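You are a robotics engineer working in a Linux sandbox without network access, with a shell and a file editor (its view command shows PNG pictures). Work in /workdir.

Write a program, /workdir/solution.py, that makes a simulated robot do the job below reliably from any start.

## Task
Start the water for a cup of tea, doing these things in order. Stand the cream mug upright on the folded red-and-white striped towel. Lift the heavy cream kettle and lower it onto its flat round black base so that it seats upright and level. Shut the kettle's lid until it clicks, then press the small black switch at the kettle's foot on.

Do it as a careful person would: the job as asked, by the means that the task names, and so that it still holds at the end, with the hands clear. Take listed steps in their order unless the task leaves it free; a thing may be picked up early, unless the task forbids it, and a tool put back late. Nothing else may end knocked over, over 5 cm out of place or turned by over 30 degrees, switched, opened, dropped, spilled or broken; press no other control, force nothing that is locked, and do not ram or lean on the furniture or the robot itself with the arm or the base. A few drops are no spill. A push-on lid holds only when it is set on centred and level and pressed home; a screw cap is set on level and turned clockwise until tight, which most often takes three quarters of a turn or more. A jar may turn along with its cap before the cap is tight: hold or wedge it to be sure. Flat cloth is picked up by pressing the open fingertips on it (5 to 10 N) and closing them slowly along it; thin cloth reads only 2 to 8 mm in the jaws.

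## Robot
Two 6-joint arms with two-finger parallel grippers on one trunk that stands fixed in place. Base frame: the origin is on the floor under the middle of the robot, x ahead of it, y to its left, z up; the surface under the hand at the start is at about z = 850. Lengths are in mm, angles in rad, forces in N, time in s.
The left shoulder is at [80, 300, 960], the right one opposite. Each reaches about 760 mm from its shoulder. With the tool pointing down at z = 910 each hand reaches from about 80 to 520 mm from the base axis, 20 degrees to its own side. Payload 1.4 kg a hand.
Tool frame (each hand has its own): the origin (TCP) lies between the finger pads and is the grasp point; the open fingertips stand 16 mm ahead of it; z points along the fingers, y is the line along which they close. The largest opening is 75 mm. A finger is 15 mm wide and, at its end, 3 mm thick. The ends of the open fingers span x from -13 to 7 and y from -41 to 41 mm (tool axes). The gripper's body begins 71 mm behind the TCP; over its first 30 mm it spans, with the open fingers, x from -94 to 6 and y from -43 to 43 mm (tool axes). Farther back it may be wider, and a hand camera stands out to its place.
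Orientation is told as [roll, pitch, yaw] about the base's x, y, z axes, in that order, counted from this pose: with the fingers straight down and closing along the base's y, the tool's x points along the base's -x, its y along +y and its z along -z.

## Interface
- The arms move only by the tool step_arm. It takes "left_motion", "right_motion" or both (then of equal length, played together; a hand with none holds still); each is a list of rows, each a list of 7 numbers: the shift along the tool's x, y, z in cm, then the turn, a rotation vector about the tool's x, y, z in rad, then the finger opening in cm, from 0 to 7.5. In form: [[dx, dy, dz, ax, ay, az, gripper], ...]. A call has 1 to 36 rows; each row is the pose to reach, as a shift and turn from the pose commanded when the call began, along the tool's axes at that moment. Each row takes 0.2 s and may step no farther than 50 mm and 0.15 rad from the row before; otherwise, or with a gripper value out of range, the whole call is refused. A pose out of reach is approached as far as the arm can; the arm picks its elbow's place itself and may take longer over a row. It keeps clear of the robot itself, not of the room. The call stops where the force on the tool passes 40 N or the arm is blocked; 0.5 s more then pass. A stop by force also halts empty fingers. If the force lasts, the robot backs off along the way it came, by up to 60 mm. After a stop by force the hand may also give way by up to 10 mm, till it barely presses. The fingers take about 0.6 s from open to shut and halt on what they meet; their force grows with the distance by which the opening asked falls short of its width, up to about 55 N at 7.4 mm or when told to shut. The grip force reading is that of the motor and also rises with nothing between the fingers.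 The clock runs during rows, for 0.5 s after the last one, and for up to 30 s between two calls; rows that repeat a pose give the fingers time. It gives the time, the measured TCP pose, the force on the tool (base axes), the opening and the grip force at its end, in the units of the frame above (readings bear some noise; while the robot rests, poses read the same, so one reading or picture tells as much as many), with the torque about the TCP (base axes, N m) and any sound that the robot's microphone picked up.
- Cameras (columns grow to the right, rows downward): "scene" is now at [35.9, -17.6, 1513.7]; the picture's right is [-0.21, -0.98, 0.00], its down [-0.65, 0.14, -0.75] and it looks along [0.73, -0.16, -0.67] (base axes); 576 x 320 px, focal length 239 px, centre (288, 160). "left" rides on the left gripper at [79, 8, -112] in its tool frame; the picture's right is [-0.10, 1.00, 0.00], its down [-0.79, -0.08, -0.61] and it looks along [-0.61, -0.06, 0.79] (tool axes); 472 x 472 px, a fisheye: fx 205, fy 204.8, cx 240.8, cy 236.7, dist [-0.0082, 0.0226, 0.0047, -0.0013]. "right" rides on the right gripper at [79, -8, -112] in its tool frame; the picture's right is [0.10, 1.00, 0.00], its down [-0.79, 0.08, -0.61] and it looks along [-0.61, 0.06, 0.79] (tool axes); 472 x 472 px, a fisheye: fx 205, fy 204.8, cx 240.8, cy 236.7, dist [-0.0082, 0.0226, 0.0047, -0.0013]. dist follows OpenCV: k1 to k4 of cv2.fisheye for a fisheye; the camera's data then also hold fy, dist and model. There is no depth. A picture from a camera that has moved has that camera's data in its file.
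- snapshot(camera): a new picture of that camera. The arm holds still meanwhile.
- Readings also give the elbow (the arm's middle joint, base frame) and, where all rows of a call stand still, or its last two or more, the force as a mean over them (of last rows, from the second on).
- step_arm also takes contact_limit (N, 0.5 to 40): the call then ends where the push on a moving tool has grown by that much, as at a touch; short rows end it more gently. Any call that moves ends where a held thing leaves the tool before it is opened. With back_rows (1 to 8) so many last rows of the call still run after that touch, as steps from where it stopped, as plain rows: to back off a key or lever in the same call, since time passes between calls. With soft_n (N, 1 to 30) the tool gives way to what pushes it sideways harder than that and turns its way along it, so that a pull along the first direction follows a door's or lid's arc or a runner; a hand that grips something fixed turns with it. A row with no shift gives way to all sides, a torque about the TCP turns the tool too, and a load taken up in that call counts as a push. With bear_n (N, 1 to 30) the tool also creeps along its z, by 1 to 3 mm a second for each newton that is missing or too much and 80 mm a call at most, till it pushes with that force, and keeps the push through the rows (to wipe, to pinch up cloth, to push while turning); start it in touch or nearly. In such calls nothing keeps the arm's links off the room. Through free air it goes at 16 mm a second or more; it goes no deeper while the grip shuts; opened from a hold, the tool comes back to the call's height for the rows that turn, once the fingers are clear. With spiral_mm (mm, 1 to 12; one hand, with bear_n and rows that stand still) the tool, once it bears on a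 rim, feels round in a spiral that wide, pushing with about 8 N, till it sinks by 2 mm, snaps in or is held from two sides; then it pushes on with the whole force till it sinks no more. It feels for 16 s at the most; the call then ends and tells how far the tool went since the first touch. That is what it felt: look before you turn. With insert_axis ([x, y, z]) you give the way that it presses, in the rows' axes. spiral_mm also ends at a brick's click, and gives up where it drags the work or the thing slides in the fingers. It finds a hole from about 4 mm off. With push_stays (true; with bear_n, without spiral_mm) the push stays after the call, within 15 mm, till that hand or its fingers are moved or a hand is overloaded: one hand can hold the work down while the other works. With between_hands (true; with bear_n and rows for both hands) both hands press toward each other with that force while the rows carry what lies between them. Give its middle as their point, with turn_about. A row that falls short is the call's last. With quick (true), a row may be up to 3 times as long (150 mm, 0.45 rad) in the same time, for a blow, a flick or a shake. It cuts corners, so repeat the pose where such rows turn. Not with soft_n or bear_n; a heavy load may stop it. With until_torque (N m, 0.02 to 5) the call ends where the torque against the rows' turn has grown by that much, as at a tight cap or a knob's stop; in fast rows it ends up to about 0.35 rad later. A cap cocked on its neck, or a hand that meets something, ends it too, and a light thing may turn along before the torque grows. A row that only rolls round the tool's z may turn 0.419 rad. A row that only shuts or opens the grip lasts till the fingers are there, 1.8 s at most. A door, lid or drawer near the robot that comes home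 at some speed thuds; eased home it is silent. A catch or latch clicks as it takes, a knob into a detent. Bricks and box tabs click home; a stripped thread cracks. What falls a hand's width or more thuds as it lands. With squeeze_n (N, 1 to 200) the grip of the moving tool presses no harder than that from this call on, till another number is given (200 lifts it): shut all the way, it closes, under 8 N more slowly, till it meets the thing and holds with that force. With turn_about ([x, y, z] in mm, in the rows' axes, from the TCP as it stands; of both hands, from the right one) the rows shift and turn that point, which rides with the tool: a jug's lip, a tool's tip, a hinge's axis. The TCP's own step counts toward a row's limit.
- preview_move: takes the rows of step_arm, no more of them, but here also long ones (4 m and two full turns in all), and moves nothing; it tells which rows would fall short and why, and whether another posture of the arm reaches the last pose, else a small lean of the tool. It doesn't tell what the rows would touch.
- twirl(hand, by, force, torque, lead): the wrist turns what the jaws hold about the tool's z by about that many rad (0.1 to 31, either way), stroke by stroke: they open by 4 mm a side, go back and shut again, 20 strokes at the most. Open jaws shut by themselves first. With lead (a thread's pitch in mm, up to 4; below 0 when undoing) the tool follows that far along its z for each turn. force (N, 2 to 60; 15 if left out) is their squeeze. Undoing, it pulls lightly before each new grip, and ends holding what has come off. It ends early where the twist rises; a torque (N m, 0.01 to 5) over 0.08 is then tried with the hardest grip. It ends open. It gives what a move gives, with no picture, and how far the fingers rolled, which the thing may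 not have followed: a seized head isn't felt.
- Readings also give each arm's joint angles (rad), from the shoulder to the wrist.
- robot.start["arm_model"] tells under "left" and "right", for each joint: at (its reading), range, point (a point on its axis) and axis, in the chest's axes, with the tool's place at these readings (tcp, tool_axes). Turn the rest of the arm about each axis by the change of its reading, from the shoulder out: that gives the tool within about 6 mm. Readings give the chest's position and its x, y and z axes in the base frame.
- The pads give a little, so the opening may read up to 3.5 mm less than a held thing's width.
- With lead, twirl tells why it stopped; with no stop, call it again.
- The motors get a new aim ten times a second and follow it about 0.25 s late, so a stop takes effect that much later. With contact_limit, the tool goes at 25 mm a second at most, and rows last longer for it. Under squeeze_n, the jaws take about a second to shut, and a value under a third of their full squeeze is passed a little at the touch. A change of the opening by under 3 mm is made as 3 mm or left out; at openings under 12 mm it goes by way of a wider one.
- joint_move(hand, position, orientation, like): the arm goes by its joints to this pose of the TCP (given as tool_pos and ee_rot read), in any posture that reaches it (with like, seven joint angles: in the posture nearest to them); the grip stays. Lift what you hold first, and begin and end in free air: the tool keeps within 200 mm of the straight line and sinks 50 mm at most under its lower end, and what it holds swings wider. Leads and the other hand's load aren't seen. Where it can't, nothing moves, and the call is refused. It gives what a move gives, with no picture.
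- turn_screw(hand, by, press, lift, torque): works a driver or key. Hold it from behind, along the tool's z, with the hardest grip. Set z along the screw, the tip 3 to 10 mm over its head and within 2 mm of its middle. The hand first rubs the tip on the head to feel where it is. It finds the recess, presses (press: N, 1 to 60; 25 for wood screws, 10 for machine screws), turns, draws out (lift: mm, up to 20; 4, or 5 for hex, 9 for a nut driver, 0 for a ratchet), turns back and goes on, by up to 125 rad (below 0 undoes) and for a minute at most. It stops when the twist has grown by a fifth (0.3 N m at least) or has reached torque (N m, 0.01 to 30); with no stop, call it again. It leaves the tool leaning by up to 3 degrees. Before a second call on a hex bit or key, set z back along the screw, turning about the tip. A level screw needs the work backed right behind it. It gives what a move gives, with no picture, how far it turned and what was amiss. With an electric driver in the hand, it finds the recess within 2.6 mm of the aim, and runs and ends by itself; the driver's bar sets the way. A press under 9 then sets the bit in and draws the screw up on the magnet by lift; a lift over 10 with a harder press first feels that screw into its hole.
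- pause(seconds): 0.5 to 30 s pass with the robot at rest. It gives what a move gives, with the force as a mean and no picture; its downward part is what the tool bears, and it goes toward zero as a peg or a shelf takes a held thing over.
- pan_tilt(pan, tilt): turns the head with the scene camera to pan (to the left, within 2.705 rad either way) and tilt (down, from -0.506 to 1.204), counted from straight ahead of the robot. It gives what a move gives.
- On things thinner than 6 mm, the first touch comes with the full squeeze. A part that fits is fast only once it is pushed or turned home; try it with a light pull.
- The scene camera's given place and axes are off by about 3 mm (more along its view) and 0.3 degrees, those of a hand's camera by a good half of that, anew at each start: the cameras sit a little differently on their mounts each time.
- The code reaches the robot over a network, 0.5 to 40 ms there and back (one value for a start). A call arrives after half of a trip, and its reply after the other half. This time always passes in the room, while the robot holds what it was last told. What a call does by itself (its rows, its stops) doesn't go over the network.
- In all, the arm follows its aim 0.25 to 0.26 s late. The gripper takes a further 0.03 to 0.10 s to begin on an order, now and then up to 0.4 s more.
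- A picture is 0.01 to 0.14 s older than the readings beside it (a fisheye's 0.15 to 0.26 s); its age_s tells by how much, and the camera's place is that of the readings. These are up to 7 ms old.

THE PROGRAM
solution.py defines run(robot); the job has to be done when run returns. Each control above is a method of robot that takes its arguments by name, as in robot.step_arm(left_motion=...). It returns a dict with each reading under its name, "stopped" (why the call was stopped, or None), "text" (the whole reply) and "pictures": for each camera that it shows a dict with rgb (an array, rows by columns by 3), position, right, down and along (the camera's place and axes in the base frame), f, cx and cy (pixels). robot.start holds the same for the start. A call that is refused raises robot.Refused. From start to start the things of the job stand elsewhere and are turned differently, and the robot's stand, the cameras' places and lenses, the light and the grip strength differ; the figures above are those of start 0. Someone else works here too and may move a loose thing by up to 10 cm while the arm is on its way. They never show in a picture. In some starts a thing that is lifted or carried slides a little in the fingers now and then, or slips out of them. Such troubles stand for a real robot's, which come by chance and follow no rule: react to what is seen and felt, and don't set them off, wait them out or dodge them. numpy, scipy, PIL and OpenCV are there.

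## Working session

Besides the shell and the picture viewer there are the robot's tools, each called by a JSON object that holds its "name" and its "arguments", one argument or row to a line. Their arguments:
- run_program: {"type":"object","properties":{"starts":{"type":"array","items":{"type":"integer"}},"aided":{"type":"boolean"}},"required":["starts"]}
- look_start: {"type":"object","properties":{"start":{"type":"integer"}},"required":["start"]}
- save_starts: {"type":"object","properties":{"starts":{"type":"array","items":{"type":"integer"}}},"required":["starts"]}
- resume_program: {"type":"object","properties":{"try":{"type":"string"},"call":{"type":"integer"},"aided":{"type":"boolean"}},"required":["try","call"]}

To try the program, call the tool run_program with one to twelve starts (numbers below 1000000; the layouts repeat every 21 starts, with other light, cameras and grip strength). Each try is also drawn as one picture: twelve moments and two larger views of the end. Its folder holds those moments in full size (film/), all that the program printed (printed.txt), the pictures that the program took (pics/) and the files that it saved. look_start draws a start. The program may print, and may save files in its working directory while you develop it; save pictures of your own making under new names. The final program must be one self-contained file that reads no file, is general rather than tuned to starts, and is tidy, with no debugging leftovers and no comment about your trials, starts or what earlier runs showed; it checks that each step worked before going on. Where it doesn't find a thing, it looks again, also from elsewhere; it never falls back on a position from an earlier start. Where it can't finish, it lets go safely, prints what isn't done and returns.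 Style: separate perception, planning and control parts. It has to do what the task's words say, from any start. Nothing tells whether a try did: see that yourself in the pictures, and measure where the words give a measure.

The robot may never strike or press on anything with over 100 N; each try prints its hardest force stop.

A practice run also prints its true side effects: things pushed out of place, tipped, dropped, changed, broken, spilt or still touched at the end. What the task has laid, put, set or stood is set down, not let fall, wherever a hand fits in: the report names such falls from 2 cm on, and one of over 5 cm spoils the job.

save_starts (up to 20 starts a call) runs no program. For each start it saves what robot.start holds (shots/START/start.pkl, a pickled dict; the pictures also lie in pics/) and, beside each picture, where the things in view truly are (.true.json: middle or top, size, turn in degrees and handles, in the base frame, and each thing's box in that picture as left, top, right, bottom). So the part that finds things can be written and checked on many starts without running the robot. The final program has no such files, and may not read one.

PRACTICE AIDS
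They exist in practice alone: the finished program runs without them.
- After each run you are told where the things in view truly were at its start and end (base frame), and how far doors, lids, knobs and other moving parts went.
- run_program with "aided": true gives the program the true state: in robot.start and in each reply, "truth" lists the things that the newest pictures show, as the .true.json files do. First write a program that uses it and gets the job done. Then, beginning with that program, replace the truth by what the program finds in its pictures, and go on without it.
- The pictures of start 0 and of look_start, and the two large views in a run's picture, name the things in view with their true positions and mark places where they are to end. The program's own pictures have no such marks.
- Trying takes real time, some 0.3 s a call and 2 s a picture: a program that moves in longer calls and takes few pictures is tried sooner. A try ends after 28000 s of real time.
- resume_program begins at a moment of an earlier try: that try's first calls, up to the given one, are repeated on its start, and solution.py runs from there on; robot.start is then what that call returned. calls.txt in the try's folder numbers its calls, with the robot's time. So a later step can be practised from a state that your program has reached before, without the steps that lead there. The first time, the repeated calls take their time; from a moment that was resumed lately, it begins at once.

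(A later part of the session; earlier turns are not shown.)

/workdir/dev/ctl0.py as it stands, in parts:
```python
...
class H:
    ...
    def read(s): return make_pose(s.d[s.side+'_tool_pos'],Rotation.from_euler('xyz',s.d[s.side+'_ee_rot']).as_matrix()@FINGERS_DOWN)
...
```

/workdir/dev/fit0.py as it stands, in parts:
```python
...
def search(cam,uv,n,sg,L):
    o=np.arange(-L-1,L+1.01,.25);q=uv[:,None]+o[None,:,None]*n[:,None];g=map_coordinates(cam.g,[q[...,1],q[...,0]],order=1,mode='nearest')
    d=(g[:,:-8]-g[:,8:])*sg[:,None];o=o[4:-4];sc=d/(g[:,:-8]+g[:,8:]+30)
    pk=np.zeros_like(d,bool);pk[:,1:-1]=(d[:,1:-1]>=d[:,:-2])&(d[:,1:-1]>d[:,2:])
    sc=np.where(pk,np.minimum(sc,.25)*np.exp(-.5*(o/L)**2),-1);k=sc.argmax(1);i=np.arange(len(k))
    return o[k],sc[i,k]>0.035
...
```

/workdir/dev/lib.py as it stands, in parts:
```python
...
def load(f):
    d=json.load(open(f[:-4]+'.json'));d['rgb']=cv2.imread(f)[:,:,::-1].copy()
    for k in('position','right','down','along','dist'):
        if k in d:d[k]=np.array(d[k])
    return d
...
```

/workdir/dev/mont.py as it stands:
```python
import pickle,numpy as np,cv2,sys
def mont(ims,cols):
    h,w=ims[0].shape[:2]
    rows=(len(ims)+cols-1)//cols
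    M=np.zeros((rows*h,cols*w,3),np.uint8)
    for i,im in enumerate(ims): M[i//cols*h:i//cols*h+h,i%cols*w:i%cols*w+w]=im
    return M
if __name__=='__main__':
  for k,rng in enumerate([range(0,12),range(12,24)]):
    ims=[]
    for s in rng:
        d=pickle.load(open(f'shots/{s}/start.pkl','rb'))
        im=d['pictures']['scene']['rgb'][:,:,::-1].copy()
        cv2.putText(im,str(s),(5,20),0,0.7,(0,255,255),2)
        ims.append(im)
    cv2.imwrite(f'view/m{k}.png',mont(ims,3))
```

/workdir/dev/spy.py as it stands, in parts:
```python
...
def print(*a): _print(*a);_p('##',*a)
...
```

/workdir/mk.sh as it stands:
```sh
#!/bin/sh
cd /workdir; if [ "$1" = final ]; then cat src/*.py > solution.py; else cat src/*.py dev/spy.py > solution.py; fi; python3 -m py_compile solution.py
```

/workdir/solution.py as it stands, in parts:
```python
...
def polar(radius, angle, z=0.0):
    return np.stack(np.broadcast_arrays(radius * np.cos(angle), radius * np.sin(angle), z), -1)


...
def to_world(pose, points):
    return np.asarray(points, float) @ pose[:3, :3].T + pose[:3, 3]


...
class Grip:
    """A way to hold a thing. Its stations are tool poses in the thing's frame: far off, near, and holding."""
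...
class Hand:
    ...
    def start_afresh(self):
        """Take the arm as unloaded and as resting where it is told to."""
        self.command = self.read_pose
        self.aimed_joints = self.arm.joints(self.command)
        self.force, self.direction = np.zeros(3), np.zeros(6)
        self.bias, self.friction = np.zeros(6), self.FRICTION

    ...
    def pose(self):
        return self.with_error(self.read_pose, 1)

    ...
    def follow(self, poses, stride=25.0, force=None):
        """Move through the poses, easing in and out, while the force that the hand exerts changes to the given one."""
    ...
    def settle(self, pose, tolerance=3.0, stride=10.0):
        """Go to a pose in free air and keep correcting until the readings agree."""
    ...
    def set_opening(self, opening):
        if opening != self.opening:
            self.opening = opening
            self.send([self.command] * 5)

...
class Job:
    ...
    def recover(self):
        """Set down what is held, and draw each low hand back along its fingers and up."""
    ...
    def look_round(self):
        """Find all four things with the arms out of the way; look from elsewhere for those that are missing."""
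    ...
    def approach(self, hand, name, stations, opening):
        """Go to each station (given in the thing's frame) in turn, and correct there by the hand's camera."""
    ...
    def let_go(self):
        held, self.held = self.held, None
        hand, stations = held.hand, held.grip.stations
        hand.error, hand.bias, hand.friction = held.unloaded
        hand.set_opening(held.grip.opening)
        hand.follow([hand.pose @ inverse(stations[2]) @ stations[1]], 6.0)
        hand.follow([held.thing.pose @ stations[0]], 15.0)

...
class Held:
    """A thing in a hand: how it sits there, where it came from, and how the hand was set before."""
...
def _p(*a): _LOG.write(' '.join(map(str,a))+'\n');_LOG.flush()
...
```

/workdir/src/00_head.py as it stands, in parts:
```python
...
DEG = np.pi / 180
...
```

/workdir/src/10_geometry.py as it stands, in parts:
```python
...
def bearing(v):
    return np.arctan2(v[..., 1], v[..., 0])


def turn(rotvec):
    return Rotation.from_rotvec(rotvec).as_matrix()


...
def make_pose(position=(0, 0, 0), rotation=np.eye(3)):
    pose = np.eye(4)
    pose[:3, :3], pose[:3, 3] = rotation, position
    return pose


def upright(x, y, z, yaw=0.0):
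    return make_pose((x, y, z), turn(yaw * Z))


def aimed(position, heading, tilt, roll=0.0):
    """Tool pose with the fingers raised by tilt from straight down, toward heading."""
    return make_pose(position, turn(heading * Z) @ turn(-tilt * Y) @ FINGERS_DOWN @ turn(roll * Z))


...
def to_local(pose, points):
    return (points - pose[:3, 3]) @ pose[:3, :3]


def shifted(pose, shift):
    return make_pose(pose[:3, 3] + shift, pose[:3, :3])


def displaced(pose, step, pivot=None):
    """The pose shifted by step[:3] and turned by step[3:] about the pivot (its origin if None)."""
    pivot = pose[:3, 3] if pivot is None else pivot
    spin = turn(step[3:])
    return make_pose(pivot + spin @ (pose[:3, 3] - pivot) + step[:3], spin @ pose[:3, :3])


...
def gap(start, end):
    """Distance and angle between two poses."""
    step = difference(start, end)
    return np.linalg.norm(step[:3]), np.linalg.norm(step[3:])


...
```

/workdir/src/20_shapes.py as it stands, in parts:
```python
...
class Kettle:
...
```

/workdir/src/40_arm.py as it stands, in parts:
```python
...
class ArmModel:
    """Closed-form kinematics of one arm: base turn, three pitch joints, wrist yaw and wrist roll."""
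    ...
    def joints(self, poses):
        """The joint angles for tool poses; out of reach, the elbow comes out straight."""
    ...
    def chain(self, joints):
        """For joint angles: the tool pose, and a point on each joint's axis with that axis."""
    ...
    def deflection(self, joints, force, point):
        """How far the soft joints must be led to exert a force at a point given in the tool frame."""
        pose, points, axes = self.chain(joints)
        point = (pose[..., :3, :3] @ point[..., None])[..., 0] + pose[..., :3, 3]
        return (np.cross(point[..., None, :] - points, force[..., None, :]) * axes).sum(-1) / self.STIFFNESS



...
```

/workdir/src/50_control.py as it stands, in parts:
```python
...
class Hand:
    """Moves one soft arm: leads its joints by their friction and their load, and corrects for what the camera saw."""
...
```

```bash
cd /workdir && sed -n 76,78p runs/013_start4/calls.txt | cut -c1-300; cut -c1-200 runs/013_start4/trace.txt | sed -n 42,53p | sed 's/stops so far: [0-9], the hardest at 40 N//; s/m(525[^)]*)//'; cat > dev/t_lag.py <<'EOF'
from lib import *
st=pickle.load(open('shots/4/start.pkl','rb'));A=ArmModel(st,'right')
def lag(k,phi,err,W=14,up=20):
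    G=aimed((124.6,0,116),np.pi+phi*DEG,76*DEG)@make_pose((15,0,20));P=shifted(k@G,up*Z)
    ax=turn(bearing(P[:3,3]-A.foot)*Z);R=displaced(P,-(np.array(err).reshape(2,3)*[[1],[DEG]]@ax.T).ravel())
    q=A.joints(R);d=A.deflection(q,W*Z,to_local(G,Kettle.MASS_CENTRE));c=A.chain(q+d+np.sign(d)*Hand.FRICTION*[0,1,0,0,0,0])[0]
    g=gap(c,shifted(R,-up*Z));print(np.degrees(q).round(),np.degrees(d),round(g[0]),round(g[1]/DEG,1))
e=[5,-15,-26,-4.4,5.6,1.4]
lag(upright(648,206,850,-83*DEG),-60,e)
lag(upright(639,201,850,-80*DEG),-75,e)
lag(upright(627,188,850,-75*DEG),-75,e)
EOF
python3 dev/t_lag.py; grep -E "stopped in|align right" runs/013_start4/trace.txt | grep -B1 "stopped in" | grep -v "^##" | cut -c1-130 | tail -12
```

```text
76 143.9 s step_arm
77 146.3 s step_arm
78 148.1 s step_arm
42   align right True err [  6.2 -16.9 -25.5][-4.   4.6  1.5] kettle(649,206,850 y-84 t0.0) b4/7 k75/82 m19/34 |  k(643,206,850 y-83 t0) b(664,-83) t(518,453) 82 -0
43 83s r5 seat_kettle>pick_up>set_opening p=[676.  91. 946.] off=[ 1.  -0.7  2.1][-2.1 -1.5  0.3] F=0.0 w=20.2  k(643,206,850 y-83 t0) b(664,-83) t(518,453) 82 0
44   inhand True kettle(650,206,850 y-83 t0.1) slide [ 1.4 -0.7  0.3][ 0.  -0.1  0.6] k64/73 |  k(643,206,850 y-83 t0) b(664,-83) t(518,453) 82 0
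45 86s r13 seat_kettle>pick_up>follow p=[679.  92. 957.] off=[ 1.9  0.6 11. ][ 0.9 -1.2 -0.2] F=11.2 w=20.5  k(644,207,850 y-83 t0) b(664,-83) t(518,453) 82 0
46 88s r7 seat_kettle>pick_up>follow p=[680.  93. 972.] off=[3.1 1.8 5.5][ 1.7 -1.2 -0.4] F=14.0 w=20.2  k(638,207,853 y-80 t4) b(664,-83) t(518,453) 82 0
47 89s r2 pick_up>bring>settle>follow p=[679.  93. 969.] off=[2.2 1.  2.6][ 1.  -0.6 -0.3] F=13.1 w=20.2  k(636,206,848 y-79 t5) b(664,-83) t(518,453) 82 0
48   inhand True kettle(639,203,870 y-80 t3.4) slide [-15.4  -6.2  -4.1][-2.4  3.8  3.6] k61/66 |  k(636,206,848 y-79 t5) b(664,-83) t(518,453) 82 0
50   track (True, True) kettle(633,202,856 y-80 t5.6) base(668,-86,850 y0 t0.0) b15/15 k123/130 m60/68 ; b51/51 k101/107 m46/61 |  k(636,206,848 y-79 t5) b(664,-83) t(518,453) 82
51 92s r28 seat_kettle>carry>follow p=[671.  92. 936.] off=[ 18.8 294.2 -49.5][-2.6  3.9 24. ] F=13.1 w=20.2  stopped in row 6 (right hand): the force on the tool p
## Trouble before the kettle sits on its base: the right arm was stopped: stopped in row 6 (right hand): the force on the tool passed its limit at 40 N (the readings are from after the stop); the comm
52 94s l6 recover>withdraw>follow p=[ 308.  541. 1119.] off=[-1.1 -1.2 -1.6][-0.1  0.5  0.1] F=0.0 w=75.0   k(633,203,850 y-78 t0) b(664,-83) 
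53 94s r2 recover>withdraw>abandon>follow p=[671.  92. 936.] off=[-0.1  0.1 -0.4][0.1 0.1 0.1] F=0.0 w=20.0   k(633,203,850 y-78 t0) b(664,-83
[ 33.  58.  53. -13.   4.  -4.] [  0.   -7.5  -5.2 -21.6   1.3  -8.3] 257 35.3
[ 35.  57.  54. -12. -10.  -7.] [  0.   -7.4  -5.2 -21.4   1.1  -9.3] 255 37.4
[ 33.  54.  59. -15.  -4.  -5.] [  0.   -7.2  -5.1 -20.5   1.3  -9.3] 247 35.2
--
99   align right True err [ 10.8 -15.5 -20.8][-3.8  4.5  2.2] kettle(634,194,850 y-77 t0.0) b3/11 m3/4 k58/67 | m(525,440,867 y115
103 200s r6 seat_kettle>pick_up>follow p=[674.  72. 949.] off=[ -2.8  -6.9 -18.3][-2.1  0.1 -0.8] F=14.0 w=20.7 stops so far: 3, t
--
130   align right True err [  8.9 -14.5 -26.5][-4.1  5.2  1.9] kettle(630,187,850 y-75 t0.0) b10/15 m4/5 k60/68 | m(525,440,867 y1
138 263s r7 seat_kettle>pick_up>follow p=[676.  62. 957.] off=[  0.1 -12.1 -18.7][-1.  -0.3 -1.5] F=14.0 w=20.7 stops so far: 4, t
--
165   align right True err [  8.5 -15.4 -24. ][-4.3  5.   2. ] kettle(633,176,850 y-75 t0.0) b9/13 m3/4 k58/67 | m(525,440,867 y11
169 323s r7 seat_kettle>pick_up>follow p=[679.  53. 952.] off=[  0.9 -10.8 -18.3][-1.3  0.3 -1.5] F=14.0 w=20.5 stops so far: 5, t
--
190   align right True err [  8.  -14.2 -24.3][-4.2  5.   2. ] kettle(635,167,850 y-76 t0.0) b13/17 m3/4 k60/68 | m(525,440,867 y1
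194 377s r7 seat_kettle>pick_up>follow p=[675.  46. 944.] off=[ -3.1  -6.5 -17.8][-1.3 -0.2 -0.8] F=14.0 w=20.5 stops so far: 6, t
```

```bash
cd /workdir && cat > dev/e13.py <<'EOF'
def run(robot):
    global _J,LAG
    _J=J=Job(robot);J.recover();J.look_round();h=J.hands['right'];k=J.view['kettle']
    for phi,depth in((-75,20),(-85,30)):
        hd=np.pi+phi*DEG;pose=aimed((124.6,0,116),hd,76*DEG)@make_pose((15,0,depth))
        g=Grip([shifted(pose,45*Z-polar(170.0,hd)),shifted(pose,-polar(75.0,hd)),pose],48.0,(14,28),0)
        J.approach(h,'kettle',g.stations[:2],48.);h.settle(k.pose@g.stations[2],3.5,6.);h.set_opening(0.)
        J.held=Held(h,k,g);h.point=to_world(J.held.in_hand,Kettle.MASS_CENTRE);P=h.pose;LAG=True;h.friction=h.friction*0
        _p('=====',phi)
        try:
            for f in [9,11,12,12.5,13,13.5,14,14.4,14.8,15.2,15.6,16,16.4,16.8,17.2,17.6,18]:
                h.follow([P],5,f*Z)
                if h.pose[2,3]>P[2,3]+40:break
            h.follow([P],5,0*Z)
        except Trouble as t:print(t)
        LAG=False;J.let_go();h.start_afresh()
EOF
./mk.sh && cat dev/e13.py >> solution.py
```

```text
(no output)
```

{"name": "run_program", "arguments": {
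  "starts": [4,20],
  "aided": true
}}

```text
start 4: the program ran to its end; ended at 90 s after 58 calls; force stops 0; side effects: none; picture: runs/017_start4/film.png
truly, at the start (base frame, mm): mug middle [453.0, 159.0, 897.0], turned 81.0 degrees; folded tea towel middle [518.0, 453.0, 858.0], turned -75.0 degrees; kettle middle [647.0, 175.0, 948.0], turned -83.0 degrees; kettle base top [664.0, -83.0, 867.0], turned 104.0 degrees; kettle lid middle [650.0, 153.0, 1106.0], turned to 81.9 degrees (shut 0.0, open 82.0); kettle switch middle [554.0, 139.0, 872.0], turned to -0.0 degrees (shut 0.0, open 14.0); tasting counter fifth bay top drawer middle [538.0, 294.0, 706.0], slid to -0.0 (shut 0.0, open 336.0); wooden spoon middle [560.0, -438.0, 858.0], turned -83.0 degrees; kettle base middle [664.0, -83.0, 861.0], turned 14.0 degrees; tasting bowl middle [424.0, 683.0, 878.0], turned 7.0 degrees; tasting counter fifth bay middle drawer middle [531.0, 293.0, 501.0], slid to 0.0 (shut 0.0, open 336.0); tasting counter sixth door middle [475.0, -311.0, 461.0], turned to 0.0 degrees (shut 0.0, open 92.0)
truly, at the end (base frame, mm): mug middle [453.0, 159.0, 897.0], turned 81.0 degrees; folded tea towel middle [518.0, 453.0, 858.0], turned -75.0 degrees; kettle middle [639.0, 171.0, 948.0], turned -74.0 degrees; kettle base top [664.0, -83.0, 867.0], turned 104.0 degrees; kettle lid middle [645.0, 150.0, 1106.0], turned to 81.9 degrees (shut 0.0, open 82.0); kettle switch middle [552.0, 121.0, 872.0], turned to 0.0 degrees (shut 0.0, open 14.0); kettle base middle [664.0, -83.0, 861.0], turned 14.0 degrees; tasting bowl middle [424.0, 683.0, 878.0], turned 7.0 degrees; tasting counter fifth bay top drawer middle [538.0, 294.0, 706.0], slid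 to -0.0 (shut 0.0, open 336.0); blender speed dial middle [901.0, 137.0, 935.0], turned to 0.0 degrees (shut 0.0, open 120.0); tasting bowl middle [407.0, 822.0, 878.0], turned 7.0 degrees; saucepan lid middle [917.0, -60.0, 965.0], turned -83.0 degrees; saucepan middle [927.0, -142.0, 899.0], turned -83.0 degrees; rice cooker heat dial middle [742.0, 410.0, 902.0], turned to 210.0 degrees (shut 210.0, open 0.0)
truly, parts that move: kettle lid turns from 0 (shut) to 82 (open) degrees: 81.9 at the start, 81.8 to 82 on the way, 81.9 at the end; kettle switch turns from 0 (shut) to 14 (open) degrees: -0 at the start, -0 to -0 on the way, 0 at the end; tasting counter fifth bay top drawer slides from 0 (shut) to 336 (open) mm: -0 at the start, -0 to -0 on the way, -0 at the end; tasting counter fifth bay middle drawer slides from 0 (shut) to 336 (open) mm: 0 at the start, 0 to 0 on the way, 0 at the end; tasting counter sixth door turns from 0 (shut) to 92 (open) degrees: 0 at the start, 0 to 0 on the way, 0 at the end; blender speed dial turns from 0 (shut) to 120 (open) degrees: 0 at the start, 0 to 0 on the way, 0 at the end; rice cooker heat dial turns from 210 (shut) to 0 (open) degrees: 210 at the start, 210 to 210 on the way, 210 at the end
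the right arm was stopped: stopped in row 2 (right hand): the arm was blocked; the commanded pose is now the measured one
the right arm was stopped: stopped in row 2 (right hand): the arm was blocked; the commanded pose is now the measured one

start 20: the program crashed; ended at 0 s after 5 calls; force stops 0; side effects: none; picture: runs/017_start20/film.png
truly, at the start (base frame, mm): mug middle [501.0, -297.0, 897.0], turned -77.0 degrees; folded tea towel middle [577.0, 106.0, 858.0], turned 123.0 degrees; kettle middle [752.0, -220.0, 948.0], turned -87.0 degrees; kettle base top [620.0, -498.0, 867.0], turned -99.0 degrees; kettle lid middle [754.0, -242.0, 1106.0], turned to 81.9 degrees (shut 0.0, open 82.0); kettle switch middle [657.0, -249.0, 872.0], turned to -0.0 degrees (shut 0.0, open 14.0); tasting bowl middle [557.0, 310.0, 878.0], turned -5.0 degrees; tasting bowl middle [570.0, 450.0, 878.0], turned -5.0 degrees; tasting counter fifth bay top drawer middle [608.0, 135.0, 706.0], slid to -0.0 (shut 0.0, open 336.0); tasting bowl middle [582.0, 589.0, 878.0], turned -5.0 degrees; wooden spoon middle [477.0, -585.0, 858.0], turned -95.0 degrees; kettle base middle [620.0, -498.0, 861.0], turned 171.0 degrees; rice cooker heat dial middle [832.0, 206.0, 902.0], turned to 210.0 degrees (shut 210.0, open 0.0)
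truly, at the end (base frame, mm): mug middle [501.0, -297.0, 897.0], turned -77.0 degrees; folded tea towel middle [577.0, 106.0, 858.0], turned 123.0 degrees; kettle middle [752.0, -220.0, 948.0], turned -87.0 degrees; kettle base top [620.0, -498.0, 867.0], turned -99.0 degrees; kettle lid middle [754.0, -242.0, 1106.0], turned to 81.9 degrees (shut 0.0, open 82.0); kettle switch middle [657.0, -249.0, 872.0], turned to -0.0 degrees (shut 0.0, open 14.0); tasting bowl middle [557.0, 310.0, 878.0], turned -5.0 degrees; tasting bowl middle [570.0, 450.0, 878.0], turned -5.0 degrees; tasting counter fifth bay top drawer middle [608.0, 135.0, 706.0], slid to -0.0 (shut 0.0, open 336.0); tasting bowl middle [582.0, 589.0, 878.0], turned -5.0 degrees; wooden spoon middle [477.0, -585.0, 858.0], turned -95.0 degrees; kettle base middle [620.0, -498.0, 861.0], turned 171.0 degrees; rice cooker heat dial middle [832.0, 206.0, 902.0], turned to 210.0 degrees (shut 210.0, open 0.0)
truly, parts that move: kettle lid turns from 0 (shut) to 82 (open) degrees: 81.9 at the start, 81.9 to 81.9 on the way, 81.9 at the end; kettle switch turns from 0 (shut) to 14 (open) degrees: -0 at the start, -0 to -0 on the way, -0 at the end; tasting counter fifth bay top drawer slides from 0 (shut) to 336 (open) mm: -0 at the start, -0 to -0 on the way, -0 at the end; rice cooker heat dial turns from 210 (shut) to 0 (open) degrees: 210 at the start, 210 to 210 on the way, 210 at the end
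Trouble in withdrawing: the robot refused a call: 7.51 is not a number from 0 to 7.5.
Trouble in withdrawing: the robot refused a call: 7.51 is not a number from 0 to 7.5.
Trouble in withdrawing: the robot refused a call: 7.51 is not a number from 0 to 7.5.
Trouble in withdrawing: the robot refused a call: 7.51 is not a number from 0 to 7.5.
Traceback (most recent call last):
  File "solution.py", line 1051, in call
    reply = getattr(self.robot, name)(**arguments)
Refused: 7.51 is not a number from 0 to 7.5

The above exception was the direct cause of the following exception:

Traceback (most recent call last):
  File "solution.py", line 1679, in run
    _J=J=Job(robot);J.recover();J.look_round();h=J.hands['right'];k=J.view['kettle']
                                ~~~~~~~~~~~~^^
  File "solution.py", line 1361, in look_round
    self.rest()
    ~~~~~~~~~^^
  File "solution.py", line 1337, in rest
    self.travel(hand, pose)
    ~~~~~~~~~~~^^^^^^^^^^^^
  File "solution.py", line 1331, in travel
    hand.follow(route)
    ~~~~~~~~~~~^^^^^^^
  File "solution.py", line 1137, in follow
    self.send(between(self.command, commands[0], 46, 0.14) + list(commands[1:]))
    ~~~~~~~~~^^^^^^^^^^^^^^^^^^^^^^^^^^^^^^^^^^^^^^^^^^^^^^^^^^^^^^^^^^^^^^^^^^^
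  File "solution.py", line 1153, in send
    reply = self.link.call("step_arm", **{f"{self.side}_motion": rows})
  File "solution.py", line 1635, in _spy
    r=_call(self,name,**a);_N[0]+=1
  File "solution.py", line 1053, in call
    raise Trouble(f"the robot refused a call: {refusal}") from refusal
<run_path>.Trouble: the robot refused a call: 7.51 is not a number from 0 to 7.5
```

```bash
cd /workdir && for d in $(ls -d runs/*|tail -2); do python3 - $d <<'EOF'
import sys,re
L=open(sys.argv[1]+'/trace.txt').read().split('\n')
for a,b in zip(L,L[1:]):
    if a.startswith(('##','==')):print(a[:90])
    if b.startswith('      lag'):print(re.search(r'off=\[[^]]*\]',a)[0],re.search(r'F=\S*',a)[0],re.search(r'k\([^)]*\)',a)[0],re.sub(' +',' ',b[:b.rindex('[')]))
EOF
done
```

```text
## Trouble in withdrawing: the robot refused a call: 7.51 is not a number from 0 to 7.5.
## Trouble in withdrawing: the robot refused a call: 7.51 is not a number from 0 to 7.5.
## Trouble in withdrawing: the robot refused a call: 7.51 is not a number from 0 to 7.5.
## Trouble in withdrawing: the robot refused a call: 7.51 is not a number from 0 to 7.5.
===== -75
off=[ 0.7 -0.   8.5] F=9.0 k(644,204,849 y-83 t1)  lag 138.0 23 [ -0. -4.3 -3.6 -12.9 0.6 -6.3] q [ 36. 58. 54. -14. -16. -6.] F [-5.8, -4.0, -8.6] 
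off=[ 0.7  0.8 10.9] F=11.0 k(644,204,848 y-83 t1)  lag 169.0 28 [ -0.1 -5.3 -4.2 -15.9 0.9 -7.6] q [ 36. 58. 54. -14. -16. -6.] F [5.2, 5.7, -10.5] 
off=[ 1.5 -0.  11.1] F=12.0 k(644,204,848 y-83 t1)  lag 185.0 31 [ 0. -5.9 -4.5 -17.5 0.9 -7.9] q [ 36. 58. 54. -14. -16. -6.] F [-2.0, -0.8, -11.4] 
off=[ 0.7  0.9 11.7] F=12.5 k(646,203,848 y-84 t1)  lag 193.0 32 [ -0.1 -6.1 -4.6 -18.4 1.2 -8. ] q [ 36. 58. 54. -14. -16. -7.] F [-1.3, -1.7, -14.2] 
off=[ 1.1  0.4 12. ] F=13.0 k(646,203,848 y-84 t2)  lag 201.0 33 [ -0. -6.4 -4.9 -19.1 1.2 -8.3] q [ 36. 58. 54. -14. -16. -7.] F [0.0, -0.3, -12.6] 
off=[ 0.9  0.9 12. ] F=13.5 k(646,203,848 y-84 t2)  lag 209.0 35 [ -0.1 -6.7 -5. -19.9 1.3 -8.6] q [ 36. 58. 54. -14. -16. -7.] F [-5.1, -4.1, -14.3] 
off=[ 1.3  0.4 12.2] F=14.0 k(646,204,848 y-84 t2)  lag 217.0 36 [ 0. -6.9 -5.3 -20.6 1.2 -8.2] q [ 36. 58. 54. -14. -16. -7.] F [-11.0, -8.3, -13.3] 
off=[ 1.3  1.2 14.4] F=14.4 k(646,204,849 y-84 t2)  lag 221.0 37 [ -0. -7. -5.4 -21. 1.2 -8.4] q [ 36. 58. 54. -14. -16. -7.] F [-6.5, -4.9, -15.5] 
off=[ 1.4  1.8 15.9] F=14.8 k(647,205,850 y-84 t3)  lag 226.0 37 [ -0.1 -7.2 -5.6 -21.2 1.3 -8.7] q [ 36. 58. 54. -15. -16. -7.] F [-4.8, -3.2, -14.3] 
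off=[ 2.6  2.9 21. ] F=15.2 k(648,206,854 y-84 t3)  lag 228.0 37 [ -0.1 -7.5 -5.5 -21. 1.3 -8.5] q [ 36. 58. 54. -16. -16. -8.] F [-2.2, -2.0, -13.2] 
off=[ 3.2  3.1 23.4] F=15.6 k(648,207,856 y-84 t4)  lag 232.0 38 [ -0. -7.6 -5.6 -21.2 1.2 -8.6] q [ 36. 58. 54. -16. -16. -8.] F [-3.1, -2.3, -15.4] 
off=[ 3.8  3.7 25.5] F=16.0 k(649,207,857 y-84 t4)  lag 237.0 38 [ -0. -7.9 -5.7 -21.2 1.3 -8.6] q [ 36. 58. 54. -17. -16. -8.] F [-2.0, -1.4, -15.0] 
off=[ 3.5  5.4 28.8] F=16.4 k(648,208,859 y-83 t5)  lag 240.0 38 [ -0.1 -8.1 -5.8 -21.5 1.3 -8.7] q [ 36. 58. 54. -17. -16. -9.] F [-5.5, -5.7, -15.5] 
off=[ 5.2  4.8 34.4] F=16.8 k(649,209,863 y-83 t6)  lag 241.0 38 [ 0.1 -8.2 -5.8 -21.2 1.1 -8.7] q [ 36. 58. 53. -18. -16. -9.] F [11.7, 9.4, -15.8] 
off=[-3.   1.5  2.9] F=17.2 k(631,204,850 y-79 t1)  lag 278.0 47 [ -0.3 -8.6 -6.9 -26.9 1.2 -12.8] q [ 37. 58. 54. -13. -16. -5.] F [-11.7, -9.7, -3.7] 
## the right arm was stopped: stopped in row 2 (right hand): the arm was blocked; the comm
===== -85
off=[0.5 0.1 8.5] F=9.0 k(635,202,849 y-75 t1)  lag 125.0 22 [ -0.2 -3.5 -3.9 -11.4 1.2 -5.8] q [ 37. 62. 48. -11. -20. -7.] F [0.7, 1.1, -7.5] 
off=[ 1.2 -0.3  9.7] F=11.0 k(635,202,849 y-75 t1)  lag 155.0 26 [ -0.1 -4.5 -4.6 -14.1 1.3 -7.1] q [ 37. 62. 48. -11. -20. -7.] F [0.8, 0.2, -9.2] 
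off=[ 1.  -0.2 10.8] F=12.0 k(635,202,849 y-75 t1)  lag 170.0 29 [ -0.1 -4.9 -5.1 -15.5 1.4 -7.6] q [ 37. 62. 48. -11. -20. -7.] F [13.0, 10.0, -10.4] 
off=[ 1.3 -0.5 10.4] F=12.5 k(635,202,849 y-75 t1)  lag 178.0 30 [ -0.1 -5.3 -5.2 -16.2 1.4 -8. ] q [ 37. 62. 48. -11. -20. -7.] F [-4.9, -4.1, -10.6] 
off=[ 1.3 -0.4 10.8] F=13.0 k(635,202,848 y-75 t1)  lag 185.0 31 [ -0.1 -5.6 -5.2 -17.1 1.7 -8. ] q [ 37. 62. 48. -11. -20. -7.] F [-11.6, -7.8, -12.6] 
off=[ 1.5 -0.3 11.4] F=13.5 k(635,202,848 y-75 t1)  lag 192.0 32 [ -0. -5.8 -5.5 -17.7 1.5 -8.1] q [ 36. 62. 48. -11. -20. -8.] F [5.8, 4.1, -11.8] 
off=[ 1.1 -0.2 12.3] F=14.0 k(635,202,848 y-75 t2)  lag 199.0 34 [ -0. -5.9 -5.8 -18.3 1.5 -8.2] q [ 37. 62. 48. -11. -20. -8.] F [10.5, 8.8, -14.4] 
off=[ 1.1  0.  12.1] F=14.4 k(636,202,848 y-75 t2)  lag 206.0 35 [ -0.1 -6.1 -5.9 -19. 1.7 -8.3] q [ 37. 62. 48. -11. -20. -8.] F [-1.4, -0.9, -14.9] 
off=[ 1.5  1.  14.3] F=14.8 k(636,203,850 y-75 t2)  lag 210.0 35 [ -0.1 -6.3 -6.1 -18.9 1.5 -8.5] q [ 37. 62. 48. -12. -20. -8.] F [3.9, 3.2, -12.9] 
off=[ 1.9  0.6 14.8] F=15.2 k(637,203,850 y-75 t3)  lag 216.0 36 [ 0. -6.5 -6.3 -19.4 1.5 -8.2] q [ 36. 62. 48. -12. -20. -9.] F [6.0, 5.0, -14.3] 
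off=[ 2.7  1.3 17.4] F=15.6 k(638,203,851 y-75 t3)  lag 219.0 36 [ 0. -6.8 -6.2 -19.5 1.5 -8.3] q [ 36. 62. 48. -12. -20. -9.] F [2.3, 2.1, -14.8] 
off=[ 2.9  2.  20. ] F=16.0 k(638,204,852 y-75 t4)  lag 223.0 36 [ -0. -6.9 -6.5 -19.4 1.6 -8.4] q [ 36. 62. 48. -13. -20. -9.] F [2.9, 3.3, -15.2] 
off=[ 3.4  2.4 21.5] F=16.4 k(639,204,853 y-75 t4)  lag 228.0 37 [ -0. -7.1 -6.7 -19.5 1.6 -8.6] q [ 36. 62. 48. -14. -20. -9.] F [-3.2, -1.9, -16.9] 
off=[ 3.8  2.7 23.6] F=16.8 k(639,205,854 y-75 t5)  lag 232.0 37 [ 0. -7.3 -6.6 -19.9 1.7 -8.4] q [ 36. 62. 48. -14. -20. -10.] F [2.1, 1.6, -16.1] 
off=[-5.5 -1.3  1.3] F=17.2 k(630,201,850 y-75 t0)  lag 260.0 45 [ -0.4 -6.6 -9.4 -23.5 2. -11.9] q [ 37. 61. 50. -11. -20. -6.] F [-7.8, -5.2, -2.3] 
## the right arm was stopped: stopped in row 2 (right hand): the arm was blocked; the comm
```

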